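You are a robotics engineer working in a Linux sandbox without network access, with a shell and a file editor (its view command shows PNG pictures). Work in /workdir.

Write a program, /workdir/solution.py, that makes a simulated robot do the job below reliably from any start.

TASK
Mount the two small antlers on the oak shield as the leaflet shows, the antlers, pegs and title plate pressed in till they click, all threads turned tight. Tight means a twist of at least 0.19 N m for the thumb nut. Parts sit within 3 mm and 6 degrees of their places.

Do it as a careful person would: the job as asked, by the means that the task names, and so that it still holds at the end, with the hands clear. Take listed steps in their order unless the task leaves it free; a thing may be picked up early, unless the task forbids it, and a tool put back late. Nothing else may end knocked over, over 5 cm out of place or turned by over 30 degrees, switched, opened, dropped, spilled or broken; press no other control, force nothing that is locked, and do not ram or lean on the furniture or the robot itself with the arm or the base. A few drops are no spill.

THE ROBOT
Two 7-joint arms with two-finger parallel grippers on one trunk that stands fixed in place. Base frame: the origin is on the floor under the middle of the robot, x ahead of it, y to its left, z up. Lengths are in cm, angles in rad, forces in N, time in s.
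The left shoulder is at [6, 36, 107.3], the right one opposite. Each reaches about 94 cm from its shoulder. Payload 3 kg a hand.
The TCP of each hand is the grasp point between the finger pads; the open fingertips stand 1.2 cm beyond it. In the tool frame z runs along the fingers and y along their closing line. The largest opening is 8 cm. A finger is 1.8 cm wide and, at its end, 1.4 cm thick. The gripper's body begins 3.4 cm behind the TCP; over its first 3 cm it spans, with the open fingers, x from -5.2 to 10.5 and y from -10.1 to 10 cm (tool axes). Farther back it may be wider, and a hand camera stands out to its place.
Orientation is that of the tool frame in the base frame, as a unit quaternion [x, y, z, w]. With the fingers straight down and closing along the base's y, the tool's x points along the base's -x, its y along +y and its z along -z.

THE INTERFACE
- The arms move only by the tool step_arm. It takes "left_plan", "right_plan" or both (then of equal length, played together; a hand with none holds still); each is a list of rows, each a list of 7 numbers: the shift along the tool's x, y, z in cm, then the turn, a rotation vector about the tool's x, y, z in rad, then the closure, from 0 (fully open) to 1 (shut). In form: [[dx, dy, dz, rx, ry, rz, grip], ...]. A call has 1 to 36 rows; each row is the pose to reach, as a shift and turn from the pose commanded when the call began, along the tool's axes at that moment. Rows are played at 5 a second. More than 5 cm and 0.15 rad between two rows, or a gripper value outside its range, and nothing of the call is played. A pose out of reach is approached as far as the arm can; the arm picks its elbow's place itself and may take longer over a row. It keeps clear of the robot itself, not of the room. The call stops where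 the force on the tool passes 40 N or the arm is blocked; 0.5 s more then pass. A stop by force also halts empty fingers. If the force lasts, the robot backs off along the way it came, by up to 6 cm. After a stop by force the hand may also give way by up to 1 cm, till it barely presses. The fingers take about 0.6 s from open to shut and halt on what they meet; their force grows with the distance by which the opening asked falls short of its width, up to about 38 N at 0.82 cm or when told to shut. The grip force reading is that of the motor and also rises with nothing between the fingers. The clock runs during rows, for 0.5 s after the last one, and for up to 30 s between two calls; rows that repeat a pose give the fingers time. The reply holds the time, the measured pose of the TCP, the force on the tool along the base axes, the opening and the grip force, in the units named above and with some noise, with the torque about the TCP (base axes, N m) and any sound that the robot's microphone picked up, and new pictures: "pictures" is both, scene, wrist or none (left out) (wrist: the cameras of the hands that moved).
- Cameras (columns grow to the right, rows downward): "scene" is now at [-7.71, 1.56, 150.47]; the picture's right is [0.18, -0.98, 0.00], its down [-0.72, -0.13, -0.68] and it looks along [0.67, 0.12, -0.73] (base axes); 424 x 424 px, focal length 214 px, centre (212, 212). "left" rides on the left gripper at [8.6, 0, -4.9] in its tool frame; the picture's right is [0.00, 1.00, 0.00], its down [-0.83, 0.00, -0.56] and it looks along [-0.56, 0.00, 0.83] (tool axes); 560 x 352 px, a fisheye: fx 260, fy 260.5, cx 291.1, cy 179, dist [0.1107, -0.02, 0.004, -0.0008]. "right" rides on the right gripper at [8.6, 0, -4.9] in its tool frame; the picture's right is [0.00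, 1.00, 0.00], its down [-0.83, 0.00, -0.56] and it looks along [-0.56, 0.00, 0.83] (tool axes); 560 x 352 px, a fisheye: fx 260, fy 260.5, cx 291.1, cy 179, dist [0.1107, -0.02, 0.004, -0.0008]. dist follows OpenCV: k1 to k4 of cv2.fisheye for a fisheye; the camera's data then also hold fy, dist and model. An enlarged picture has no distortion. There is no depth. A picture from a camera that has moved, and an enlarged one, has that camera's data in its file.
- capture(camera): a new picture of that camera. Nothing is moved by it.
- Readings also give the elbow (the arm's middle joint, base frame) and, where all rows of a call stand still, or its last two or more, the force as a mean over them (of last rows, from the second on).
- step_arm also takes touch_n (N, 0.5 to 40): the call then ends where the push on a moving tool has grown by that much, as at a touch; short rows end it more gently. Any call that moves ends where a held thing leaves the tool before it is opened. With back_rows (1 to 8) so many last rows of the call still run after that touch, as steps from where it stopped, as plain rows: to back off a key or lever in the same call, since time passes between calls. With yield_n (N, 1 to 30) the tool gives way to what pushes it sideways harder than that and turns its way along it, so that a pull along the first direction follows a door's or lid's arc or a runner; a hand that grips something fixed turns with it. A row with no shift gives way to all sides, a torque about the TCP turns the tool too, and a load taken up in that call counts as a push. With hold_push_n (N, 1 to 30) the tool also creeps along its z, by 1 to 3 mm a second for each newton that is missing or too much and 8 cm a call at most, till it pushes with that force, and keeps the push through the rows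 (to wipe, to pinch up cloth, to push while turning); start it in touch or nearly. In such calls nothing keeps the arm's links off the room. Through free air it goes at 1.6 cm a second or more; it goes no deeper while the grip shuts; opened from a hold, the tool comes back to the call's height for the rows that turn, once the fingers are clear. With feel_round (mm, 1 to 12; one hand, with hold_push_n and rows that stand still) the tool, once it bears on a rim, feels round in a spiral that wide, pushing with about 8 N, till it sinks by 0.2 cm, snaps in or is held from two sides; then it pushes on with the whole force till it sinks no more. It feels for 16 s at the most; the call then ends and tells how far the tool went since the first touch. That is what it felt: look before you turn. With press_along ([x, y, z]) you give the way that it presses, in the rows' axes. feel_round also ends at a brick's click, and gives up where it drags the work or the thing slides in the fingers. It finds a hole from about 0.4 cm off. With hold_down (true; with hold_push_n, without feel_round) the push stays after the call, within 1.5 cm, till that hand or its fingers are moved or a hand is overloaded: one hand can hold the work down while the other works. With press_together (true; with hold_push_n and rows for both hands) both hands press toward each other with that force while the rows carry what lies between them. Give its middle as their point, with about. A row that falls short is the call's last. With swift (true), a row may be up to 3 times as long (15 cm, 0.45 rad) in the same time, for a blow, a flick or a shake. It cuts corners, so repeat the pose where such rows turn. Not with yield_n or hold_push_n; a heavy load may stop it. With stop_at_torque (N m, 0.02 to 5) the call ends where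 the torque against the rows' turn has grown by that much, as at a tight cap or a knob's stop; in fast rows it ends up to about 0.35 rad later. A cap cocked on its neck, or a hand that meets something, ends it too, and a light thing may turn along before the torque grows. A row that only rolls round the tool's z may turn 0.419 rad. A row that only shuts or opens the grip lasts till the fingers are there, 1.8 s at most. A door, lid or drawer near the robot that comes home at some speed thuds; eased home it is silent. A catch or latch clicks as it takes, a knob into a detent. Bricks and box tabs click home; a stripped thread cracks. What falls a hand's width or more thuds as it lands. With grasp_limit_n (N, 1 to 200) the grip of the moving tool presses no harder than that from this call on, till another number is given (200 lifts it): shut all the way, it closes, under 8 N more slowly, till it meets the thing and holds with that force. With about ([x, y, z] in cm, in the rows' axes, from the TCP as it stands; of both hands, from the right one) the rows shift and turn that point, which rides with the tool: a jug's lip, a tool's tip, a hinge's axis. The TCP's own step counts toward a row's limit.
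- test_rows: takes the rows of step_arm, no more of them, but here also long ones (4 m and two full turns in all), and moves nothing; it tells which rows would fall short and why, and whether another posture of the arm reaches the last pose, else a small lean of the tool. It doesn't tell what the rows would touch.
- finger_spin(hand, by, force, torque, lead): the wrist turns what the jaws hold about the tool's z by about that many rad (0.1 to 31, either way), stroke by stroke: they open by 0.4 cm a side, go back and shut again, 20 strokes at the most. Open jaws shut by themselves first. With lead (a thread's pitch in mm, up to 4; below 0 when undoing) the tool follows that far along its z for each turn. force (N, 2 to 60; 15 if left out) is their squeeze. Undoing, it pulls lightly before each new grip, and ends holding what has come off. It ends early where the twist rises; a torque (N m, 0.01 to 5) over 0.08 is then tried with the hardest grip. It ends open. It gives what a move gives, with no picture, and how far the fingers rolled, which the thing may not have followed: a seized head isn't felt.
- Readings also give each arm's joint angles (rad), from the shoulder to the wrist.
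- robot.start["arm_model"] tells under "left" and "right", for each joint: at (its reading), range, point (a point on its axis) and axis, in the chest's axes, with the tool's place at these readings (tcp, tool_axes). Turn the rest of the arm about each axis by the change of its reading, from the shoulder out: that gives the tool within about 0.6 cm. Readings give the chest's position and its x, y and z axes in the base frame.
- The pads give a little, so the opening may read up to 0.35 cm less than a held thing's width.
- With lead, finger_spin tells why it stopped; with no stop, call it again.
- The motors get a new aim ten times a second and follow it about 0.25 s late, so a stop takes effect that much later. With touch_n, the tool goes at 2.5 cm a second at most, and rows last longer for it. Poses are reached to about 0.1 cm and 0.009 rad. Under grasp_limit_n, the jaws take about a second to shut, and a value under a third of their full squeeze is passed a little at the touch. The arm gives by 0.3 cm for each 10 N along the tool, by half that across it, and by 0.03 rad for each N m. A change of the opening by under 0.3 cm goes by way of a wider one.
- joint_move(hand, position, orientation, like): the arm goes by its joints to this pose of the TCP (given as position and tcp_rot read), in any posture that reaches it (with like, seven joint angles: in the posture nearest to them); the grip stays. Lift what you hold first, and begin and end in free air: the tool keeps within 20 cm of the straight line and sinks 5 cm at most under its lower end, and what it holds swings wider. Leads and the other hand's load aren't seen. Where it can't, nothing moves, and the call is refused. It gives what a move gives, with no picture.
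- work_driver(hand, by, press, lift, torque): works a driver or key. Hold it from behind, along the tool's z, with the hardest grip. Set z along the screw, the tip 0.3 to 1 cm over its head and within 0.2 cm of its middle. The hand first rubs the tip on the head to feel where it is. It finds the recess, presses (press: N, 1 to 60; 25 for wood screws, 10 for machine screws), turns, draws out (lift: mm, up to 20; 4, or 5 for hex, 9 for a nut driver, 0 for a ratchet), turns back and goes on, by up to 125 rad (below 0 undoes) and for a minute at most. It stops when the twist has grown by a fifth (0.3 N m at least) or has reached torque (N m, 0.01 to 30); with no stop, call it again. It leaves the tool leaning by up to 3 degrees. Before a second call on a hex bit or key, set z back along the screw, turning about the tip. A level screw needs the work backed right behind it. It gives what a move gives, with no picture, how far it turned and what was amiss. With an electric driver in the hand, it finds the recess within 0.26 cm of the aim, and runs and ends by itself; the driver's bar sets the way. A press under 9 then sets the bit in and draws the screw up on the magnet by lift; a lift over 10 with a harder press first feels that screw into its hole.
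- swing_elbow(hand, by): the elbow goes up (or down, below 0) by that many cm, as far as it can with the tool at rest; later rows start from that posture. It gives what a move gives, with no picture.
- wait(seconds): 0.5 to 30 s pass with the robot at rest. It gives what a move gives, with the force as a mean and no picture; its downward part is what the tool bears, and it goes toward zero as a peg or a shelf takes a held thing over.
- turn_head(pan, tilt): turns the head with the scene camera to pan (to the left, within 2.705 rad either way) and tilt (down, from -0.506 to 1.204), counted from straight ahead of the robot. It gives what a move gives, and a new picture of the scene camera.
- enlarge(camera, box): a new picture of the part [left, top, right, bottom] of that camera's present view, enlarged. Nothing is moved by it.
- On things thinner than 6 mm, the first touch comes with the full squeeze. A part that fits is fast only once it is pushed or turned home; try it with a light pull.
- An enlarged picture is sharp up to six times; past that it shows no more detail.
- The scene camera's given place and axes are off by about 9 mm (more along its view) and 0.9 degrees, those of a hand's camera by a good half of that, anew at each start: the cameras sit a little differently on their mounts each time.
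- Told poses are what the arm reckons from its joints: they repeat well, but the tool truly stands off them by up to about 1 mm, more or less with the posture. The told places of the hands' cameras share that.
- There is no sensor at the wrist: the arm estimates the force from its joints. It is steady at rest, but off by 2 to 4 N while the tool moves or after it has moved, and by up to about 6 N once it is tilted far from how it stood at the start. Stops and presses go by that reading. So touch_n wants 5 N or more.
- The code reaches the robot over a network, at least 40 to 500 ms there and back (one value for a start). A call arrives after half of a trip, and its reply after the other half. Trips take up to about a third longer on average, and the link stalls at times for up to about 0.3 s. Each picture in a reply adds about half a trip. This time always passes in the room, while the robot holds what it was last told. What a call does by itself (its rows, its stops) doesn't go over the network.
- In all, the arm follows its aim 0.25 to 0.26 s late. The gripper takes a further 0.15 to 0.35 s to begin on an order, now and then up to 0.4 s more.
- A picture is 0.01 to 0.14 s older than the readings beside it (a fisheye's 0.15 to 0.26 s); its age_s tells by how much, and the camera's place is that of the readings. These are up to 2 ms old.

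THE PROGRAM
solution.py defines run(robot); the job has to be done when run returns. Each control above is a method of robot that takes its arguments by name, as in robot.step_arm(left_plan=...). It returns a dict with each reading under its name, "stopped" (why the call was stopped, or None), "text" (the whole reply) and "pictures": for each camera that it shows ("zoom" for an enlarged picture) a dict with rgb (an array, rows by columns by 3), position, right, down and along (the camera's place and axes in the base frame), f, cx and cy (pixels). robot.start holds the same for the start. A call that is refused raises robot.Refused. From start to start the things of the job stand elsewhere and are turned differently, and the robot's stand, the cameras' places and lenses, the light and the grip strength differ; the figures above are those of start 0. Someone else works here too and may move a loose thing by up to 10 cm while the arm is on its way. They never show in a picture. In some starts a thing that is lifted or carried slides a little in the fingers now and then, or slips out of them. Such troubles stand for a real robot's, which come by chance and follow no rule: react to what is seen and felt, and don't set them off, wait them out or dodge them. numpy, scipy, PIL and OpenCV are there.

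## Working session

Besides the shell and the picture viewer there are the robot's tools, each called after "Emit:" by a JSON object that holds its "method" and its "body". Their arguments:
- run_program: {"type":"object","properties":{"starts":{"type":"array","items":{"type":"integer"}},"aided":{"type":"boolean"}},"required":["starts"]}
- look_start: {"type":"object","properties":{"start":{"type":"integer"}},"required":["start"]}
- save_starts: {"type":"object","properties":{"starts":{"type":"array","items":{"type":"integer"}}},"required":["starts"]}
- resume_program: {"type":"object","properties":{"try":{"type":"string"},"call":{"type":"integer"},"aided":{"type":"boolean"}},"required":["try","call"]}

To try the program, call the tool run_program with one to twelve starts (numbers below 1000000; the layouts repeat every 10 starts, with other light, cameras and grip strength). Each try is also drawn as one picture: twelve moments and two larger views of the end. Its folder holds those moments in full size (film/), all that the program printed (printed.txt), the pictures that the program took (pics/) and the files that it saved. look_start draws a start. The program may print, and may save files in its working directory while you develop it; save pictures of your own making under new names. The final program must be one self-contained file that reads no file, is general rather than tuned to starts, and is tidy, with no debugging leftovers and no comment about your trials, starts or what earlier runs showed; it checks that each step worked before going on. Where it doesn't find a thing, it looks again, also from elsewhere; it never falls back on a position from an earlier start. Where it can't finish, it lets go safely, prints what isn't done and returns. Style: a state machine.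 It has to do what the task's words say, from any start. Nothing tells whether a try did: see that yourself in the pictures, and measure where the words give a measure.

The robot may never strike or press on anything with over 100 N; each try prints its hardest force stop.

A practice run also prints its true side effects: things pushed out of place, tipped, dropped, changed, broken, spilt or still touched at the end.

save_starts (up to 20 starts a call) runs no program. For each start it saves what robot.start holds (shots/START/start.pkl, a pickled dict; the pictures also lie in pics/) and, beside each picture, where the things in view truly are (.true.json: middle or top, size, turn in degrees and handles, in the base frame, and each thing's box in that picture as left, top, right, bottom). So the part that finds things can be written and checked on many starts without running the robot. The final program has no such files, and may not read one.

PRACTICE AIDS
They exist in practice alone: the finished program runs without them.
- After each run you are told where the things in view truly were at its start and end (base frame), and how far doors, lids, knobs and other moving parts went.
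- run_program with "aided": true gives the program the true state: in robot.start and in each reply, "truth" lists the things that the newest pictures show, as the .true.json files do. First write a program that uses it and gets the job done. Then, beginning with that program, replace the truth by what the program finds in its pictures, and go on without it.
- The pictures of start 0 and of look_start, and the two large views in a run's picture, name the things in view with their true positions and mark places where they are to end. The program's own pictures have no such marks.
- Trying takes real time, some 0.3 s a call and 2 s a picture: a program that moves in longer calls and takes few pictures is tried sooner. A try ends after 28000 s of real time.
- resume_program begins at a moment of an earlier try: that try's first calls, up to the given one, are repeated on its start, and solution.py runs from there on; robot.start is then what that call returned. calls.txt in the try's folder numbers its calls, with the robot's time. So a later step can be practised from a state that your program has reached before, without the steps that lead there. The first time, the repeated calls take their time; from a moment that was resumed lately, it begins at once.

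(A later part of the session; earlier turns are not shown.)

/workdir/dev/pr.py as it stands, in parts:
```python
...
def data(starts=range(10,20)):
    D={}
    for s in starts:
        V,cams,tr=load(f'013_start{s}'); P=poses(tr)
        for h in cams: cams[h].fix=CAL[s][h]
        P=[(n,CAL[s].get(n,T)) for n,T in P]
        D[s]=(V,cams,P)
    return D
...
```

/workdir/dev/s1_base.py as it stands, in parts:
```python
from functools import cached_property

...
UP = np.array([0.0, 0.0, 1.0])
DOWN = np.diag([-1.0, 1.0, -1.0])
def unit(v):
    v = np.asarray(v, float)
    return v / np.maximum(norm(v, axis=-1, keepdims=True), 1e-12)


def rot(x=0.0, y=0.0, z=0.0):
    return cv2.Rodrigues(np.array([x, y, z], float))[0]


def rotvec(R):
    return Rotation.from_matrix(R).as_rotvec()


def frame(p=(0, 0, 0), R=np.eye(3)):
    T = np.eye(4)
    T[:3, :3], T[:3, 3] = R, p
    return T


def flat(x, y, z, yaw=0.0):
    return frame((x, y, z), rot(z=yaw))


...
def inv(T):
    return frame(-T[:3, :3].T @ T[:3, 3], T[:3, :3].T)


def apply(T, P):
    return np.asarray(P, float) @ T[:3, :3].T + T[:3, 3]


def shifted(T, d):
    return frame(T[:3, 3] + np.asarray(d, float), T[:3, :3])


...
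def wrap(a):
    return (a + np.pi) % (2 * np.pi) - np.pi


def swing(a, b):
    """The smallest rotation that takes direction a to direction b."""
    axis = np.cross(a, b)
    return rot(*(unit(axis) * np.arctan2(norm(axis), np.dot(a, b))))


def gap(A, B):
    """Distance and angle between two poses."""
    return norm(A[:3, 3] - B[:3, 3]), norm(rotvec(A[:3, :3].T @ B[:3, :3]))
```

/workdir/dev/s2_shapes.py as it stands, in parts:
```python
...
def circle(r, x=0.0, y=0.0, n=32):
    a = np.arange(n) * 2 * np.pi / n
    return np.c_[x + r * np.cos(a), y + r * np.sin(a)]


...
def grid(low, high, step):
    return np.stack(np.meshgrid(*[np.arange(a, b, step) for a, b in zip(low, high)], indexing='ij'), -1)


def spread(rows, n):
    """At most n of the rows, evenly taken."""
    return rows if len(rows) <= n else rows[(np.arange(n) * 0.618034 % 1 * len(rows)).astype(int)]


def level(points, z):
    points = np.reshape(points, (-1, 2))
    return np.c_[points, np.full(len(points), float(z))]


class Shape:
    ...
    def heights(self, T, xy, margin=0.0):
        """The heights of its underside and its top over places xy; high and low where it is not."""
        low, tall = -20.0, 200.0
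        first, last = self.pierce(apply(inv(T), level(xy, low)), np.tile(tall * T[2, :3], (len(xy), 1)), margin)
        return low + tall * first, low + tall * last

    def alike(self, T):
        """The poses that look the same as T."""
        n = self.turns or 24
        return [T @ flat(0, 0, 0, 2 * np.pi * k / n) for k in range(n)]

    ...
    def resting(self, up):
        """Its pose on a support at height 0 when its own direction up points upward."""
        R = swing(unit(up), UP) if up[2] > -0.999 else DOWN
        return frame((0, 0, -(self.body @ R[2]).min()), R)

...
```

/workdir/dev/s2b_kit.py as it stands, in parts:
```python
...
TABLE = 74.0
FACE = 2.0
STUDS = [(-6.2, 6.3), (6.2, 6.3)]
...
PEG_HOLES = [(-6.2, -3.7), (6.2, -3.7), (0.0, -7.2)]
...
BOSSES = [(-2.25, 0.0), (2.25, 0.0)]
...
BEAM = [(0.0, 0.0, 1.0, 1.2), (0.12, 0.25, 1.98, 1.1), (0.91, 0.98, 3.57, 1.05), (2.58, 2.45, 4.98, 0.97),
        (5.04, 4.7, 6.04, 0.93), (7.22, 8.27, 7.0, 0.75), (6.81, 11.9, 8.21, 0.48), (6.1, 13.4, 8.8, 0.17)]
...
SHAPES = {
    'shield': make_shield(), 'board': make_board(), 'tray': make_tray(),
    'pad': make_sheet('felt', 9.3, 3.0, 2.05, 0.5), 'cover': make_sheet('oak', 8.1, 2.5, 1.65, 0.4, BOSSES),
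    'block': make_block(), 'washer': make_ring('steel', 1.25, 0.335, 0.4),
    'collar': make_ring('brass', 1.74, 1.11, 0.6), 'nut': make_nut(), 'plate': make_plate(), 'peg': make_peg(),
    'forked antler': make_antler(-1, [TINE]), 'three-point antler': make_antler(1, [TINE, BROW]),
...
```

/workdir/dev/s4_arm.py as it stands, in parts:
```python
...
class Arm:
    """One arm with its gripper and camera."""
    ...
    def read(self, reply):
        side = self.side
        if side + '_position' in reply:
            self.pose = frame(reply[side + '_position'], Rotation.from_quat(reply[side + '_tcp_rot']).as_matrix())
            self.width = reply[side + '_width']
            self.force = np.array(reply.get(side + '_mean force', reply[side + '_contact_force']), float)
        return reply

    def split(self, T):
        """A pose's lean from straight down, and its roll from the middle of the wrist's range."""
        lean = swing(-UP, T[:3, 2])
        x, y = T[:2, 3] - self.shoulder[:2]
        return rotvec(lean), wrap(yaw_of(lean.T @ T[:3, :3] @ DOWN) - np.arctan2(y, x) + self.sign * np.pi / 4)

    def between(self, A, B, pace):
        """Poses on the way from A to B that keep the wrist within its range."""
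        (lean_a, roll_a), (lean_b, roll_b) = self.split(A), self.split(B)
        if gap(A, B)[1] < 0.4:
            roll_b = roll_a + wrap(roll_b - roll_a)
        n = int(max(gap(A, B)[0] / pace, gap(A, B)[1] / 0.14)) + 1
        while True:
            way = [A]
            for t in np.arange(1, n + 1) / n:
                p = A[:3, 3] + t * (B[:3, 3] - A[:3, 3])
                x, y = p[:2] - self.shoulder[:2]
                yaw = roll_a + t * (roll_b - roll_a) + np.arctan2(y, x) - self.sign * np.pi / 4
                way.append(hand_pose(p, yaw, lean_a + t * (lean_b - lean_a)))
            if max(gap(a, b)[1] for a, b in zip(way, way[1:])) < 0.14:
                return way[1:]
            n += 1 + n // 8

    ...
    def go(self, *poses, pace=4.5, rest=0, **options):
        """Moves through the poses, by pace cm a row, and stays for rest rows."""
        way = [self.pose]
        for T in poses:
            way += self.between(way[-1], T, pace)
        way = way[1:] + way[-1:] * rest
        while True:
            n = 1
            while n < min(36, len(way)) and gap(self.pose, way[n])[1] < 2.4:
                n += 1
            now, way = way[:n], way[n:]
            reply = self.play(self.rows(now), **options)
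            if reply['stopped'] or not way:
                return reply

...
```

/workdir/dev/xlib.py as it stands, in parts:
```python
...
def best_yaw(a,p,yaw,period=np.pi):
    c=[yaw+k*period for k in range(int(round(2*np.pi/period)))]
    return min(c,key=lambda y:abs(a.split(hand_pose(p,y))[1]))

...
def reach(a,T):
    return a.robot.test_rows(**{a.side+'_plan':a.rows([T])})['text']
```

```bash
cd /workdir/dev && python3 - <<'E'
s=open('s4_arm.py').read()
old=s[s.index("    def split(self, T):"):s.index("    def between(self")]
new='''    def bearing(self, p):
        """The yaw of a hand over p that has its wrist in the middle of its range."""
        return np.arctan2(p[..., 1] - self.shoulder[1], p[..., 0] - self.shoulder[0]) - self.sign * np.pi / 4

    def roll(self, T):
        x, z = T[..., :3, 0], T[..., :3, 2]
        back = x - (z - UP) * x[..., 2:] / np.minimum(z[..., 2:] - 1, -1e-6)
        return wrap(np.arctan2(-back[..., 1], -back[..., 0]) - self.bearing(T[..., :3, 3]))

    def wrist(self, T):
        z = T[..., :3, 2]
        flange = T[..., :3, 3] - 20.7 * z
        home = self.shoulder - flange
        return flange + 8.8 * unit(home - (home * z).sum(-1, keepdims=True) * z)

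    def strain(self, T):
        """How awkward tool poses are: infinite where they are out of reach."""
        lean, roll = np.arccos(np.clip(-T[..., 2, 2], -1, 1)), np.abs(self.roll(T))
        stretch = norm(self.wrist(T) - self.shoulder, axis=-1)
        cost = 2.5 * lean ** 2 + 0.25 * np.maximum(stretch - 69, 0) + 0.05 * roll + np.maximum(roll - 2.4, 0)
        return np.where((lean < 0.88) & (roll < 2.7) & (stretch < 71.3), cost, np.inf)

'''
s=s.replace(old,new)
s=s.replace("""        (lean_a, roll_a), (lean_b, roll_b) = self.split(A), self.split(B)
""","""        (lean_a, roll_a), (lean_b, roll_b) = ((rotvec(swing(-UP, T[:3, 2])), self.roll(T)) for T in (A, B))
""")
s=s.replace("""                x, y = p[:2] - self.shoulder[:2]
                yaw = roll_a + t * (roll_b - roll_a) + np.arctan2(y, x) - self.sign * np.pi / 4
""","""                yaw = roll_a + t * (roll_b - roll_a) + self.bearing(p)
""")
s=s.replace("""        for T in poses:
            way += self.between(way[-1], T, pace)
        way = way[1:] + way[-1:] * rest
""","""        for T in poses:
            way += self.between(way[-1], T, pace) + [T]
        way = way[1:-1] + way[-1:] * rest
""")
open('s4_arm.py','w').write(s)
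E
sed -i 's/abs(a.split(hand_pose(p,y))\[1\])/abs(a.roll(hand_pose(p,y)))/' xlib.py
cat > s5_plan.py <<'E'


# ---------------------------------------------------------------- grasps and room

FINGER_BOXES = np.array([((-0.9, 0.0, -0.6), (0.9, 1.4, 1.2)), ((-1.05, 0.6, -1.3), (1.05, 2.0, -0.6)),
                         ((-1.05, 1.1, -3.4), (1.05, 2.6, -1.3))])
BODY_BOXES = np.array([((-2.0, -10.1, -4.2), (2.0, 10.1, -3.4)), ((-2.8, -10.1, -12.0), (2.8, 10.1, -4.2)),
                       ((-5.2, -1.8, -11.0), (-2.8, 1.8, -4.2)), ((2.8, -2.0, -11.0), (7.5, 2.0, -5.5)),
                       ((7.5, -1.5, -11.0), (11.0, 1.5, -4.4)), ((-4.4, -4.4, -21.0), (4.4, 4.4, -11.0))])
SPARE = 1.1         # how much wider than a thing the fingers open round it


def skin(boxes, step):
    """Points on the front faces and on the upright sides of boxes."""
    points = []
    for low, high in boxes:
        counts = np.ceil((high - low) / [step, step, 2 * step]).astype(int) + 1
        p = np.stack(np.meshgrid(*map(np.linspace, low, high, counts)), -1).reshape(-1, 3)
        points.append(p[(p[:, :2] == low[:2]).any(1) | (p == high).any(1)])
    return np.vstack(points)


FINGER_SKIN, BODY_SKIN = skin(FINGER_BOXES, 0.75), skin(BODY_BOXES, 2.0)


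class Grasps:
    """Tool poses in a thing's frame, each with the width between the fingers and a cost."""

    def __init__(self, poses, widths, costs):
        self.poses, self.widths, self.costs = np.array(poses), np.array(widths), np.array(costs, float)

    def only(self, index, costs=None):
        return Grasps(self.poses[index], self.widths[index], (self.costs if costs is None else costs)[index])


def pinches(shape, places):
    """All ways to pinch a shape at places of (middle, closing line, width, depths along the fingers, cost)."""
    rows = []
    for middle, line, width, depths, cost in places:
        start = swing(np.array([0.0, 1.0, 0.0]), unit(line)) @ DOWN
        for R in (start @ rot(y=a) @ rot(z=b) for a in np.radians(np.arange(0, 360, 10)) for b in (0, np.pi)):
            for depth in depths:
                G = frame(middle - depth * R[:, 2], R)
                x, y, z = np.abs(apply(inv(G), shape.body) + [0, 0, 100]).T - [[0], [0], [100]]
                fingers = any(((x < high[0] + 0.1) & (y > width / 2 + low[1] + 0.35) & (y < width / 2 + high[1] + 0.7)
                               & (z < high[2])).any() for low, high in FINGER_BOXES)
                if not fingers and not ((z < -3.0) & ((x < 3.3) | (y < 2.5)) & (x < 11.5) & (y < 10.6)).any():
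                    rows.append((G, width, cost + 0.8 * (depth - depths[0])))
    return Grasps(*zip(*rows))


def antler_pinches(side):
    spline = CubicSpline(np.arange(len(BEAM)), np.array(BEAM) * [side, 1, 1, 1])
    for s, cost in ((1.0, 0.0), (1.3, 0.2), (1.65, 0.7), (2.5, 3.0)):
        square = swing(UP, unit(spline(s, 1)[:3]))
        for angle in np.radians(np.arange(0, 180, 15)):
            yield spline(s)[:3], square @ [np.cos(angle), np.sin(angle), 0], 2 * spline(s)[3], (0.2,), cost


class Part:
    """How a kind of part is held and mounted."""

    def __init__(self, seats, squeeze, entry, drop, ending, places, top=None):
        self.seats = [flat(x, y, FACE + z) for x, y, z in seats]
        self.squeeze = squeeze      # the fingers' force
        self.entry = entry          # its height over its seat when it begins to go on or in
        self.drop = drop            # the greatest height over its seat at which it may be let go
        self.ending = ending        # 'rest', 'screw' or 'click'
        self.places = places        # where it is pinched
        self.top = top              # where fingers press on it: their height and their opening


def across(height, width, depths, line=(0, 1, 0), cost=0.0):
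    return [(height * UP, np.array(line, float), width, depths, cost)]


def on_mount(offsets, z):
    return [(x, STUDS[0][1], z) for x, _ in offsets]


PARTS = {       # in the leaflet's order
    'pad': Part(on_mount([(0, 0)], 0.0), 12, 5.0, 0.5, 'rest', across(0.25, 6.0, (0.55, 0.8, 1.0)), (0.5, 0.0)),
    'block': Part(on_mount([(0, 0)], 0.5), 35, 4.5, 0.3, 'rest',
                  across(1.2, 5.0, (0.45, 0.85)) + across(1.2, 2.4, (0.0,), UP, 2.0), (2.4, 0.0)),
    'cover': Part(on_mount([(0, 0)], 2.9), 12, 2.1, 0.35, 'rest', across(0.2, 5.0, (0.65, 1.0)), (0.4, 0.0)),
    'washer': Part(on_mount(STUDS, 3.3), 15, 1.7, 0.7, 'rest', across(0.2, 2.5, (0.55, 0.8, 1.0)), (0.4, 1.0)),
    'nut': Part(on_mount(STUDS, 4.3), 20, 0.7, 0.1, 'screw', across(1.1, 2.4, (0.45, 0.65, 0.9))),
    'collar': Part(on_mount(BOSSES, 3.3), 20, 0.75, 0.35, 'rest', across(0.3, 3.5, (0.65, 0.95)), (0.6, 2.5)),
    'plate': Part([(0, 0, -1.2)], 30, 1.2, 0.7, 'click',
                  across(1.45, 7.2, (0.7, 1.02), (1, 0, 0)) + across(1.45, 2.4, (0.45, 0.7, 0.95)), (1.7, 0.0)),
    'peg': Part([(x, y, -1.2) for x, y in PEG_HOLES], 200, 1.2, 0.0, 'click', across(5.0, 2.35, (0.0, 0.3)), (5.8, 0.0)),
    'forked antler': Part(on_mount(BOSSES[:1], 4.05), 200, 1.85, 0.0, 'click', list(antler_pinches(-1))),
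    'three-point antler': Part(on_mount(BOSSES[1:], 4.05), 200, 1.85, 0.0, 'click', list(antler_pinches(1))),
}


@lru_cache(None)
def grasps_of(kind):
    return pinches(SHAPES[kind], PARTS[kind].places)


class Room:
    """A map of how high things stand over the table, the leaflet's stand at its back included."""
    LOW, HIGH, STEP = np.array([30.0, -60.0]), np.array([125.0, 100.0]), 0.2

    def __init__(self, covers, back):
        xy = grid(self.LOW, self.HIGH, self.STEP)
        self.maps = {0: (TABLE + np.clip(2.7 * (xy[..., 0] - back), 0, 45)).astype(np.float32)}
        for shape, T in covers:
            body = apply(T, shape.body)
            (a, b), (c, d) = self.cells(body.min(0) - 0.5), self.cells(body.max(0) + 0.5)
            patch = self.maps[0][a:c, b:d]
            patch[:] = np.maximum(patch, shape.heights(T, xy[a:c, b:d].reshape(-1, 2))[1].reshape(patch.shape))

    def cells(self, points):
        return np.rint((np.clip(points[..., :2], self.LOW, self.HIGH - 0.5) - self.LOW) / self.STEP).astype(np.int32)

    def lift(self, points, margin):
        """How far rows of points have to rise to be over all that stands within margin of them."""
        if margin not in self.maps:
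            size = 2 * int(round(margin / self.STEP)) + 1
            self.maps[margin] = cv2.dilate(self.maps[0], cv2.getStructuringElement(cv2.MORPH_ELLIPSE, (size, size)))
        cells = self.cells(points)
        return (self.maps[margin][cells[..., 0], cells[..., 1]] - points[..., 2]).max(-1)

    def hand_lifts(self, arm, hands, widths, spare, margins):
        """The same for a hand in each pose and for each margin, its fingers anywhere up to spare wider."""
        opening = widths[:, None] + np.minimum(spare, 8 - widths)[:, None] * (FINGER_SKIN[:, 1] > 0.7)
        finger = FINGER_SKIN + opening[..., None] * [0, 0.5, 0]
        turned, at = hands[:, :3, :3].transpose(0, 2, 1), hands[:, None, :3, 3]
        fingers = np.concatenate([finger, finger * [1, -1, 1]], 1) @ turned + at
        wrist = arm.wrist(hands)[:, None] + np.vstack([level(circle(5.5, n=10), -5.5), -7.5 * UP])
        body = np.concatenate([BODY_SKIN @ turned + at, wrist], 1)
        return np.array([np.maximum(self.lift(fingers, m) + 0.07, self.lift(body, m + 0.6) + 0.5) for m in margins])


class Options:
    """What it costs an arm to hold a thing in each of some poses by each of some grasps."""

    def __init__(self, arm, room, poses, grasps, spare=SPARE, drop=0.0):
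        self.arm, self.poses, self.grasps = arm, poses, grasps
        self.hands = np.array(poses)[:, None] @ grasps.poses
        self.costs, self.lifts = arm.strain(self.hands), np.zeros(self.hands.shape[:2])
        ok = np.isfinite(self.costs)
        if ok.any():
            lifts = room.hand_lifts(arm, self.hands[ok], grasps.widths[np.nonzero(ok)[1]], spare, (0.2, 0.6, 1.2))
            lifts = np.maximum(lifts, 0)
            costs = np.where(lifts <= drop, lifts + [[1.5], [0.3], [0.0]], np.inf)
            self.costs[ok] += costs.min(0)
            self.lifts[ok] = np.take_along_axis(lifts, costs.argmin(0)[None], 0)[0]

    def onward(self, count):
        """The cheapest grasps, with the cost of this stage added to theirs."""
        costs = self.grasps.costs + self.costs.min(0)
        order = np.argsort(costs)
        return self.grasps.only(order[np.isfinite(costs[order])][:count], costs)

    def best(self):
        """The least cost, with the indices of its pose and its grasp."""
        total = self.costs + self.grasps.costs
        if not total.size:
            return np.inf, 0, 0
        i, k = np.unravel_index(np.argmin(total), total.shape)
        return total[i, k], i, k


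# ---------------------------------------------------------------- plans

NEAR = 78.6         # an upright tool works well up to this far from its shoulder


class Plan:
    """An arm takes a thing by a grasp and brings it to its seat, or else sets it down in the pose spot."""

    def __init__(self, cost, arm, grasp, width, spot=None):
        self.cost, self.arm, self.grasp, self.width, self.spot = cost, arm, grasp, width, spot


def holdable(shape, T):
    """The poses from which a shape's grasps are counted: a round one can be taken from any side."""
    return [T] if shape.turns else shape.alike(T)


def seatings(kind, T):
    """The poses in which a part is rightly in the seat T."""
    return [T] if kind == 'plate' else SHAPES[kind].alike(T)


def cheapest(plans):
    return min((plan for plan in plans if np.isfinite(plan.cost)), key=lambda plan: plan.cost, default=None)


def plan_direct(picks, room, kind, seat):
    plans = []
    for arm, grasps in picks:
        cost, _, k = Options(arm, room, seatings(kind, seat), grasps, 0.7, PARTS[kind].drop).best()
        if np.isfinite(cost):
            plans.append(Plan(cost, arm, grasps.poses[k], grasps.widths[k]))
    return cheapest(plans)


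def free_spots(room, table, shape, up, arms, ends):
    """Lists of poses in which a shape can lie free on the table, each at one place, the handiest first."""
    rest = shape.resting(up)
    rest = shifted(rest, -apply(rest, [0, 0, 0]) * [1, 1, 0])
    foot = spread(apply(rest, shape.body), 150) * [1, 1, 0]
    xy = grid(table[0] + 4, table[1] - 4, 2.5).reshape(-1, 2)
    cost = sum(0.02 * norm(xy - end[:2, 3], axis=1) for end in ends)
    cost += sum(0.2 * np.maximum(norm(xy - arm.shoulder[:2], axis=1) - NEAR + 3, 0) for arm in arms)
    cost += 0.6 * (room.lift(level(xy, TABLE)[:, None], 4.0) > 0.1)
    for x, y in xy[np.argsort(cost)]:
        poses = [flat(x, y, TABLE, yaw) for yaw in np.arange(24) * np.pi / 12]
        feet = np.array([apply(T, foot) for T in poses])
        inside = ((feet[..., :2] > table[0] + 2) & (feet[..., :2] < table[1] - 2)).all((1, 2))
        poses = [T @ rest for T, free in zip(poses, inside & (room.lift(feet, 1.6) < 0.1)) if free]
        if poses:
            yield poses


def plan_relay(picks, room, table, kind, T, up, takers):
    """The best way to set a thing down with its direction up on top, for one of the takers to go on from."""
    shape, plans = SHAPES[kind], []
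    for arm, grasps in picks:
        for taker, onward in takers:
            found = 0
            for poses in islice(free_spots(room, table, shape, up, {arm, taker}, [T]), 60):
                put = Options(arm, room, poses, grasps, 0.7, 0.15)
                if onward is not None and np.isfinite(put.best()[0]):
                    then = (Options(taker, room, poses, onward).costs + onward.costs).min(1, keepdims=True)
                    put.costs += then if shape.turns else then.min()
                cost, i, k = put.best()
                if np.isfinite(cost):
                    plans.append(Plan(cost + 0.02 * gap(T, poses[i])[0], arm, grasps.poses[k], grasps.widths[k], poses[i]))
                    found += 1
                    if found == 12:
                        break
    return cheapest(plans)


def first_holds(arms, room, kind, T, count):
    picks = [(arm, Options(arm, room, holdable(SHAPES[kind], T), grasps_of(kind)).onward(count)) for arm in arms]
    return [(arm, grasps) for arm, grasps in picks if len(grasps.costs)]


def plan_part(arms, room, table, kind, T, seat):
    """How to bring the part at T to its seat, or a step nearer to it; None if no arm can."""
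    shape, picks = SHAPES[kind], first_holds(arms, room, kind, T, 400)
    direct = plan_direct(picks, room, kind, seat)
    if direct and direct.cost < 5.0:
        return direct
    picks = [(arm, grasps.only(slice(60))) for arm, grasps in picks]
    takers = [(arm, Options(arm, room, seatings(kind, seat), grasps_of(kind), 0.7, PARTS[kind].drop).onward(40))
              for arm in arms]
    takers = sorted((pair for pair in takers if len(pair[1].costs)), key=lambda pair: pair[1].costs[0])[:1]
    relay = plan_relay(picks, room, table, kind, T, shape.ups[0], takers)
    if direct or relay:
        return relay if not direct or relay and relay.cost + 1.5 < direct.cost else direct
    usual = unit(shape.ups[0])
    for up in sorted(shape.ups[1:], key=lambda up: -unit(up) @ usual):
        if unit(up) @ usual > T[2, :3] @ usual + 0.2:
            relay = relay or plan_relay(picks, room, table, kind, T, up, [(arms[0], None)])
    return relay


def overreach(arm, shield):
    """How much farther than is good the studs stand from the arm's shoulder."""
    return np.maximum(norm(apply(shield, level(STUDS, 0))[:, :2] - arm.shoulder[:2], axis=1) - NEAR, 0)


def plan_draw(arm, shield, fixed, loose):
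    """The stud to draw the shield nearer by, the way to draw it, and the poses that the shield passes."""
    foot, options = SHAPES['shield'].body * [1, 1, 0], []
    for stud in level(STUDS, 5.6):
        toward = unit((arm.shoulder - apply(shield, stud)) * [1, 1, 0])
        for step in (0.5 * rot(z=angle) @ toward for angle in np.linspace(-0.8, 0.8, 9)):
            way, blocked = [shield], False
            for n in range(1, 25):
                at = apply(way[-1], stud)
                r = (at - apply(way[-1], [0, 1.2, 0]))[:2]
                turn = (r[0] * step[1] - r[1] * step[0]) / (55 + r @ r)
                way.append(flat(*(at + step), turn) @ flat(*-at) @ way[-1])
                if fixed.lift(apply(way[-1], foot), 0.6) > 0.1:
                    break
                blocked |= loose.lift(apply(way[-1], foot), 1.0) > 0.1
                shift, turn = gap(shield, way[-1])
                cost = overreach(arm, way[-1]).sum() + 0.1 * shift + 0.5 * turn + 0.02 * n + 0.7 * blocked
                options.append((cost, stud, n * step, list(way)))
    return min(options, key=lambda option: option[0])[1:] if options else None
E
sed -i 's/^from functools import cached_property/from functools import cached_property, lru_cache\nfrom itertools import islice/' s1_base.py
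cat > t4.py <<'E'
from pr import *
def mkarm(side):
    return Arm(None,side,{'chest position':[0,0,107.3]})
arms=[mkarm('left'),mkarm('right')]
def desc(arm,H): return f"lean{np.arccos(-H[2,2]):.2f} roll{arm.roll(H):.1f} r{norm(arm.wrist(H)-arm.shoulder):.0f}"
for k in PARTS:
    t=time.time(); print(k,len(grasps_of(k).costs),round(time.time()-t,1),end='; ')
print(len(FINGER_SKIN),len(BODY_SKIN))
for s,(V,cams,P) in data([int(a) for a in sys.argv[1:]]).items():
    P=[list(p) for p in P]; dy=[T for n,T in P if n[:3]=='thr'][0][1,3]+21.6
    table=np.array([[52,-29+dy],[98,75]]); S=[p for p in P if p[0]=='shield'][0]; t0=time.time()
    R=lambda f: Room([(SHAPES[p[0]],p[1]) for p in P if f(p)],98)
    print('== start',s); S0=S[1]
    for _ in range(3):
        if overreach(arms[0],S[1]).max()>.4:
            stud,d,way=plan_draw(arms[0],S[1],R(lambda p:p[0] in('board','tray')),R(lambda p:p is not S))
            print('draw',stud,d,overreach(arms[0],S[1]),overreach(arms[0],way[-1]),gap(S0,way[-1]),R(lambda p:p is not S).lift(apply(way[-1],SHAPES['shield'].body*[1,1,0]),1.0)); S[1]=way[-1]
    done=[]
    for k,part in PARTS.items():
        for seat in part.seats:
            p=[p for p in P if p[0]==k and not any(p is d for d in done)][0]; done.append(p)
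            room=R(lambda q:q is not p); line=k[:6]; t=time.time()
            for _ in range(3):
                pl=plan_part(arms,room,table,k,p[1],S[1]@seat)
                if not pl: line+=' NONE'; break
                g=Grasps([pl.grasp],[pl.width],[0]); o=Options(pl.arm,room,holdable(SHAPES[k],p[1]),g); c,i,_=o.best()
                line+=f' {pl.arm.side[0]} c{pl.cost:.1f} w{pl.width:.1f} '+desc(pl.arm,o.hands[i,0])
                if pl.spot is None:
                    o=Options(pl.arm,room,seatings(k,S[1]@seat),g,.7,part.drop); c,i,_=o.best(); line+=' > '+desc(pl.arm,o.hands[i,0])+f' up{o.lifts[i,0]:.2f}'
                    if 'antler' in k: line+=f' z{pl.grasp[2,3]:.1f} y{pl.grasp[:3,1].round(1)} x{pl.grasp[:3,0].round(1)}'
                    break
                p[1]=pl.spot; line+=f' > spot {pl.spot[:2,3].round(0)} |'
            p[1]=S[1]@seat
            if pl is None or pl.cost>1.5 or 'spot' in line or len(sys.argv)==2: print(line,f'{time.time()-t:.1f}s')
    print(round(time.time()-t0))
E
python3 t4.py 11
```

```text
pad 60 0.0; block 28 0.0; cover 40 0.0; washer 216 0.0; nut 216 0.0; collar 144 0.0; plate 340 0.0; peg 100 0.0; forked antler 560 0.2; three-point antler 426 0.2; 86 344
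== start 11
draw [6.2 6.3 5.6] [-6.216  1.899  0.   ] [2.762 6.094] [0. 0.] (np.float64(5.604340613119812), np.float64(0.2649902841410624)) 1.5999984741210938
pad l c0.7 w6.0 lean0.00 roll-0.8 r48 > lean0.00 roll-0.8 r70 up0.05 0.0s
block l c0.7 w5.0 lean0.17 roll-0.8 r65 > lean0.17 roll-0.8 r70 up0.00 0.0s
cover l c0.5 w5.0 lean0.00 roll-0.8 r56 > lean0.00 roll-0.8 r69 up0.07 0.0s
washer l c2.4 w2.5 lean0.00 roll-0.2 r61 > lean0.00 roll-0.1 r70 up0.07 0.2s
washer l c2.4 w2.5 lean0.00 roll-0.1 r64 > lean0.00 roll0.1 r70 up0.07 0.2s
nut NONE 0.1s
nut r c3.3 w2.4 lean0.35 roll2.4 r70 > spot [71.  5.] | l c0.5 w2.4 lean0.17 roll-0.3 r63 > lean0.17 roll0.1 r67 up0.00 0.8s
collar l c1.0 w3.5 lean0.00 roll-0.1 r68 > lean0.00 roll-0.3 r69 up0.02 0.1s
collar l c1.5 w3.5 lean0.17 roll0.3 r70 > lean0.17 roll0.0 r67 up0.17 0.1s
plate r c1.1 w2.4 lean0.00 roll-0.5 r62 > spot [ 56. -20.] | l c0.4 w7.2 lean0.00 roll-1.5 r67 > lean0.00 roll0.8 r64 up0.00 0.2s
peg l c0.0 w2.4 lean0.00 roll-0.1 r54 > lean0.00 roll-0.1 r60 up0.00 0.1s
peg r c0.6 w2.4 lean0.35 roll0.1 r52 > lean0.35 roll-0.4 r69 up0.00 0.1s
peg l c0.2 w2.4 lean0.17 roll-0.1 r68 > lean0.17 roll-0.0 r54 up0.00 0.1s
forked l c4.3 w2.0 lean0.46 roll-0.0 r69 > lean0.55 roll1.5 r62 up0.00 z4.5 y[-0.8 -0.6 -0.3] x[ 0.6 -0.6 -0.4] 0.0s
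three- NONE 0.0s
3
```

```bash
cd /workdir/dev && cat > t5.py <<'E'
from pr import *
arms=[Arm(None,s,{'chest position':[0,0,107.3]}) for s in('left','right')]
s=int(sys.argv[1]); V,cams,P=data([s])[s]; S=[T for n,T in P if n=='shield'][0]
cov=[(SHAPES[n],T) for n,T in P if n in('shield','board','tray')]
for k,part in list(PARTS.items())[:-2]: cov+=[(SHAPES[k],S@seat) for seat in part.seats]
for k in list(PARTS)[-2:]:
    room=Room(cov,98); g=grasps_of(k); T=[T for n,T in P if n==k][0]; seat=S@PARTS[k].seats[0]
    a=Options(arms[0],room,[seat],g,.7).costs[0]; b=Options(arms[k[0]=='t'],room,[T],g).costs[0]
    for c in np.unique(g.costs):
        m=g.costs==c; print(k,c,m.sum(),np.isfinite(a[m]).sum(),np.isfinite(b[m]).sum(),np.isfinite((a+b)[m]).sum())
    for i in np.argsort(a+g.costs)[:8]: print('  seat',g.costs[i].round(1),a[i].round(1),b[i].round(1),g.poses[i][:3,3].round(1),g.poses[i][:3,:3].T.round(2).tolist())
    for i in np.argsort(a+b+g.costs)[:5]: print('  both',g.costs[i].round(1),a[i].round(1),b[i].round(1),g.poses[i][:3,3].round(1),g.poses[i][:3,:3].T.round(2).tolist())
    cov.append((SHAPES[k],seat))
E
python3 t5.py 17
```

```text
forked antler 0.0 24 0 0 0
forked antler 0.2 142 14 15 0
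forked antler 0.7 232 22 11 0
forked antler 3.0 162 42 10 4
  seat 0.2 0.4 inf [-0.2  0.4  2.6] [[-0.88, 0.36, 0.3], [0.3, 0.93, -0.23], [-0.36, -0.11, -0.93]]
  seat 0.2 0.5 inf [-0.2  0.4  2.6] [[0.88, -0.36, -0.3], [-0.3, -0.93, 0.23], [-0.36, -0.11, -0.93]]
  seat 0.2 0.6 inf [-0.2  0.4  2.6] [[-0.79, 0.53, 0.31], [0.52, 0.85, -0.11], [-0.32, 0.08, -0.94]]
  seat 0.2 0.7 inf [-0.2  0.4  2.6] [[0.79, -0.53, -0.31], [-0.52, -0.85, 0.11], [-0.32, 0.08, -0.94]]
  seat 0.2 0.8 inf [-0.2  0.4  2.6] [[-0.81, 0.37, 0.46], [0.3, 0.93, -0.23], [-0.51, -0.05, -0.86]]
  seat 0.7 0.3 inf [-0.5  0.6  3.2] [[-0.78, 0.54, 0.3], [0.53, 0.84, -0.13], [-0.32, 0.06, -0.94]]
  seat 0.7 0.4 inf [-0.5  0.6  3.2] [[0.78, -0.54, -0.3], [-0.53, -0.84, 0.13], [-0.32, 0.06, -0.94]]
  seat 0.7 0.5 inf [-0.5  0.6  3.2] [[-0.71, 0.68, 0.19], [0.7, 0.71, 0.03], [-0.11, 0.15, -0.98]]
  both 3.0 0.8 0.5 [-1.6  1.5  4.5] [[0.65, -0.62, -0.45], [-0.76, -0.6, -0.27], [-0.1, 0.51, -0.85]]
  both 3.0 0.5 1.0 [-1.6  1.6  4.5] [[0.65, -0.7, -0.29], [-0.76, -0.6, -0.27], [0.01, 0.39, -0.92]]
  both 3.0 1.3 0.7 [-1.6  1.5  4.5] [[0.62, -0.52, -0.59], [-0.76, -0.6, -0.27], [-0.21, 0.61, -0.76]]
  both 3.0 1.9 0.9 [-1.6  1.5  4.5] [[0.57, -0.41, -0.71], [-0.76, -0.6, -0.27], [-0.32, 0.69, -0.65]]
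  both 3.0 inf inf [-1.7  1.4  4.3] [[0.82, -0.13, -0.55], [-0.52, 0.2, -0.83], [0.22, 0.97, 0.09]]
three-point antler 0.0 24 0 0 0
three-point antler 0.2 138 0 10 0
three-point antler 0.7 210 0 15 0
three-point antler 3.0 54 0 2 0
  seat 0.0 inf inf [-0.   0.1  2. ] [[0.18, -0.01, -0.98], [-0.51, 0.85, -0.1], [0.84, 0.52, 0.14]]
  seat 0.0 inf inf [-0.   0.1  2. ] [[-0.18, 0.01, 0.98], [0.51, -0.85, 0.1], [0.84, 0.52, 0.14]]
  seat 0.0 inf inf [-0.1  0.1  2. ] [[0.03, -0.1, -0.99], [-0.51, 0.85, -0.1], [0.86, 0.51, -0.03]]
  seat 0.0 inf inf [-0.1  0.1  2. ] [[-0.03, 0.1, 0.99], [0.51, -0.85, 0.1], [0.86, 0.51, -0.03]]
  seat 0.0 inf inf [-0.   0.2  2. ] [[-0.12, -0.19, -0.97], [-0.51, 0.85, -0.1], [0.85, 0.49, -0.2]]
  seat 0.0 inf inf [-0.   0.2  2. ] [[0.12, 0.19, 0.97], [0.51, -0.85, 0.1], [0.85, 0.49, -0.2]]
  seat 0.0 inf inf [-0.   0.2  2.1] [[-0.27, -0.27, -0.92], [-0.51, 0.85, -0.1], [0.82, 0.45, -0.37]]
  seat 0.0 inf inf [-0.   0.2  2.1] [[0.27, 0.27, 0.92], [0.51, -0.85, 0.1], [0.82, 0.45, -0.37]]
  both 0.0 inf inf [-0.   0.1  2. ] [[0.18, -0.01, -0.98], [-0.51, 0.85, -0.1], [0.84, 0.52, 0.14]]
  both 0.0 inf inf [-0.   0.1  2. ] [[-0.18, 0.01, 0.98], [0.51, -0.85, 0.1], [0.84, 0.52, 0.14]]
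  both 0.0 inf inf [-0.1  0.1  2. ] [[0.03, -0.1, -0.99], [-0.51, 0.85, -0.1], [0.86, 0.51, -0.03]]
  both 0.0 inf inf [-0.1  0.1  2. ] [[-0.03, 0.1, 0.99], [0.51, -0.85, 0.1], [0.86, 0.51, -0.03]]
  both 0.0 inf inf [-0.   0.2  2. ] [[-0.12, -0.19, -0.97], [-0.51, 0.85, -0.1], [0.85, 0.49, -0.2]]
```

```bash
cd /workdir/dev && cat > t6.py <<'E'
from pr import *
from scipy.optimize import minimize
def dense(sh):
    P=[]
    for b,r in zip(sh.rings[:,:3],sh.rings):
        P.append(b+r[6]*level(circle(1,n=24),0)@swing(UP,r[3:6]).T)
    P+= [level(circle(r,n=32),z) for r,z in((1.55,.35),(1.45,.6),(1.25,.75))]
    return np.vstack(P)
A=dense(SHAPES['three-point antler']); B=dense(SHAPES['forked antler'])+[-4.5,0,0]
env=np.vstack([level(circle(1.22,3.95,0),1.25),level(circle(.3,3.95,0),.95),level(circle(1.74),-.15),level(circle(1.74,-4.5),-.15)]+[level(circle(1.2,x-2.25,y-6.3),.55) for x,y in PEG_HOLES])
def dist(P,G,w,boxes,finger):
    q=apply(inv(G),P); q[:,1]=np.abs(q[:,1])-(w/2 if finger else 0); d=9
    for lo,hi in boxes:
        lo=lo.copy(); lo[2]=-30
        e=np.maximum(lo-q,q-hi); d=min(d,(norm(np.maximum(e,0),axis=1)+np.minimum(e.max(1),0)).min())
    return d
sp=CubicSpline(np.arange(len(BEAM)),np.array(BEAM))
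T=[T for n,T in data([17])[17][2] if n[:3]=='thr'][0]
rows=[]
for s in (1,1.15,1.3,1.5,1.75,2,2.3):
  sq=swing(UP,unit(sp(s,1)[:3])); w=2*sp(s)[3]; out=[]
  for ang in np.radians(np.arange(0,180,10)):
    line=sq@[np.cos(ang),np.sin(ang),0]; start=swing(np.array([0,1.,0]),line)@DOWN
    for a in np.radians(np.arange(0,360,7.5)):
      for b in (0,np.pi):
        R=start@rot(y=a)@rot(z=b)
        if R[2,2]>-.64: continue
        for dep in(0.2,0.6):
            G=frame(sp(s)[:3]-dep*R[:,2],R)
            self_f=dist(A,G,w,FINGER_BOXES,1); self_b=dist(A,G,w,BODY_BOXES,0)
            if self_f<-.2 or self_b<.1: continue
            o=min(dist(B,G,w+.5,FINGER_BOXES,1),dist(B,G,w,BODY_BOXES,0),dist(env,G,w+.5,FINGER_BOXES,1),dist(env,G,w,BODY_BOXES,0))
            H=T@G; tb=min(apply(H,np.vstack([FINGER_SKIN+[0,w/2+.3,0],(FINGER_SKIN+[0,w/2+.3,0])*[1,-1,1],BODY_SKIN]))[:,2])-74
            out.append((min(o,self_b,.6)+min(self_f,0),s,dep,self_f,self_b,o,tb,np.degrees(np.arccos(-H[2,2])),R))
  out.sort(key=lambda r:-r[0]); print('s',s,len(out))
  for r in out[:2]+[r for r in out if r[6]>.05 and r[7]<50][:3]: print('  ',np.round(r[:8],2),r[8].T.round(2).tolist())
E
python3 t6.py
```

```text
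s 1 217
   [ 0.11  1.    0.6  -0.06  0.17  0.22 -4.39 62.73] [[-0.94, -0.26, -0.23], [-0.2, 0.95, -0.22], [0.28, -0.16, -0.95]]
   [ 0.01  1.    0.6  -0.05  0.19  0.06 -1.35 45.32] [[-0.65, -0.76, -0.01], [-0.76, 0.65, 0.03], [-0.01, 0.03, -1.0]]
   [-0.12  1.    0.6  -0.1   1.01 -0.02  0.2  36.9 ] [[-0.52, -0.83, -0.18], [-0.85, 0.51, 0.09], [0.02, 0.2, -0.98]]
   [-0.12  1.    0.6  -0.1   1.01 -0.02  0.2  36.9 ] [[0.52, 0.83, 0.18], [0.85, -0.51, -0.09], [0.02, 0.2, -0.98]]
   [-0.12  1.    0.6  -0.11  2.44 -0.02  1.09 25.13] [[-0.37, -0.63, -0.68], [-0.92, 0.36, 0.15], [0.15, 0.68, -0.72]]
s 1.15 248
   [ 0.2   1.15  0.6  -0.04  0.31  0.24 -4.4  63.55] [[-0.94, -0.27, -0.23], [-0.21, 0.95, -0.24], [0.28, -0.18, -0.94]]
   [ 0.17  1.15  0.6  -0.04  0.44  0.21 -1.06 44.31] [[-0.65, -0.76, -0.02], [-0.76, 0.65, 0.04], [-0.02, 0.04, -1.0]]
   [ 0.14  1.15  0.6  -0.09  1.6   0.23  0.9  32.47] [[-0.53, -0.79, -0.32], [-0.85, 0.52, 0.12], [0.07, 0.33, -0.94]]
   [ 0.14  1.15  0.6  -0.09  1.6   0.23  0.9  32.47] [[0.53, 0.79, 0.32], [0.85, -0.52, -0.12], [0.07, 0.33, -0.94]]
   [ 0.1   1.15  0.6  -0.06  1.19  0.16  0.56 35.41] [[0.53, 0.83, 0.19], [0.85, -0.52, -0.12], [0.0, 0.23, -0.97]]
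s 1.3 248
   [ 0.36  1.3   0.6  -0.02  0.68  0.37 -0.79 43.46] [[-0.65, -0.76, -0.03], [-0.76, 0.65, 0.06], [-0.03, 0.06, -1.0]]
   [ 0.33  1.3   0.6  -0.05  1.76  0.37  1.11 31.28] [[-0.54, -0.78, -0.33], [-0.84, 0.52, 0.14], [0.07, 0.35, -0.93]]
   [ 0.33  1.3   0.6  -0.05  1.76  0.37  1.11 31.28] [[-0.54, -0.78, -0.33], [-0.84, 0.52, 0.14], [0.07, 0.35, -0.93]]
   [ 0.33  1.3   0.6  -0.05  1.76  0.37  1.11 31.28] [[0.54, 0.78, 0.33], [0.84, -0.52, -0.14], [0.07, 0.35, -0.93]]
   [ 0.31  1.3   0.6  -0.08  2.1   0.4   1.2  29.95] [[-0.52, -0.72, -0.45], [-0.84, 0.52, 0.14], [0.14, 0.45, -0.88]]
s 1.5 270
   [ 0.58  1.5   0.6  -0.02  0.93  0.67 -0.47 42.51] [[-0.66, -0.75, -0.03], [-0.75, 0.66, 0.07], [-0.03, 0.07, -1.0]]
   [ 0.52  1.5   0.6  -0.03  1.61  0.54  1.25 32.48] [[0.56, 0.8, 0.22], [0.83, -0.53, -0.16], [-0.02, 0.27, -0.96]]
   [ 0.52  1.5   0.6  -0.03  1.61  0.54  1.25 32.48] [[0.56, 0.8, 0.22], [0.83, -0.53, -0.16], [-0.02, 0.27, -0.96]]
   [ 0.52  1.5   0.6  -0.03  1.61  0.54  1.25 32.48] [[-0.56, -0.8, -0.22], [-0.83, 0.53, 0.16], [-0.02, 0.27, -0.96]]
   [ 0.5   1.5   0.6  -0.05  1.98  0.55  1.34 29.89] [[-0.55, -0.76, -0.34], [-0.83, 0.53, 0.16], [0.06, 0.37, -0.93]]
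s 1.75 251
   [ 0.58  1.75  0.6  -0.02  1.33  1.1  -0.11 41.55] [[-0.67, -0.74, -0.04], [-0.74, 0.66, 0.09], [-0.04, 0.09, -1.0]]
   [ 0.58  1.75  0.6  -0.02  0.65  1.1  -0.11 41.55] [[0.67, 0.74, 0.04], [0.74, -0.66, -0.09], [-0.04, 0.09, -1.0]]
   [ 0.58  1.75  0.6  -0.02  1.5   0.82  1.45 34.39] [[-0.57, -0.81, -0.1], [-0.81, 0.55, 0.19], [-0.1, 0.19, -0.98]]
   [ 0.58  1.75  0.6  -0.02  1.27  0.82  1.45 34.39] [[0.57, 0.81, 0.1], [0.81, -0.55, -0.19], [-0.1, 0.19, -0.98]]
   [ 0.58  1.75  0.6  -0.02  0.69  0.8   1.06 39.04] [[-0.55, -0.83, 0.03], [-0.81, 0.55, 0.19], [-0.18, 0.09, -0.98]]
s 2 188
   [ 0.58  2.    0.6  -0.02  2.67  0.65  0.85 36.5 ] [[-0.64, -0.64, -0.42], [-0.74, 0.67, 0.1], [0.22, 0.37, -0.9]]
   [ 0.58  2.    0.6  -0.02  2.67  0.65  0.85 36.5 ] [[0.64, 0.64, 0.42], [0.74, -0.67, -0.1], [0.22, 0.37, -0.9]]
   [ 0.58  2.    0.6  -0.02  2.67  0.65  0.85 36.5 ] [[-0.64, -0.64, -0.42], [-0.74, 0.67, 0.1], [0.22, 0.37, -0.9]]
   [ 0.58  2.    0.6  -0.02  2.67  0.65  0.85 36.5 ] [[0.64, 0.64, 0.42], [0.74, -0.67, -0.1], [0.22, 0.37, -0.9]]
   [ 0.58  2.    0.6  -0.02  2.38  1.12  0.78 36.69] [[-0.66, -0.68, -0.3], [-0.74, 0.67, 0.1], [0.13, 0.29, -0.95]]
s 2.3 24
   [ 0.5   2.3   0.6  -0.1   0.78  0.64  2.78 29.62] [[-0.31, -0.95, -0.08], [-0.78, 0.2, 0.6], [-0.55, 0.25, -0.8]]
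   [ 0.4   2.3   0.6  -0.14  1.51  0.54  2.85 22.17] [[0.38, 0.91, 0.19], [0.78, -0.2, -0.6], [-0.5, 0.37, -0.78]]
   [ 0.5   2.3   0.6  -0.1   0.78  0.64  2.78 29.62] [[-0.31, -0.95, -0.08], [-0.78, 0.2, 0.6], [-0.55, 0.25, -0.8]]
   [ 0.4   2.3   0.6  -0.14  1.51  0.54  2.85 22.17] [[0.38, 0.91, 0.19], [0.78, -0.2, -0.6], [-0.5, 0.37, -0.78]]
   [ 0.4   2.3   0.6  -0.14  1.57  0.54  2.85 22.17] [[-0.38, -0.91, -0.19], [-0.78, 0.2, 0.6], [-0.5, 0.37, -0.78]]
```

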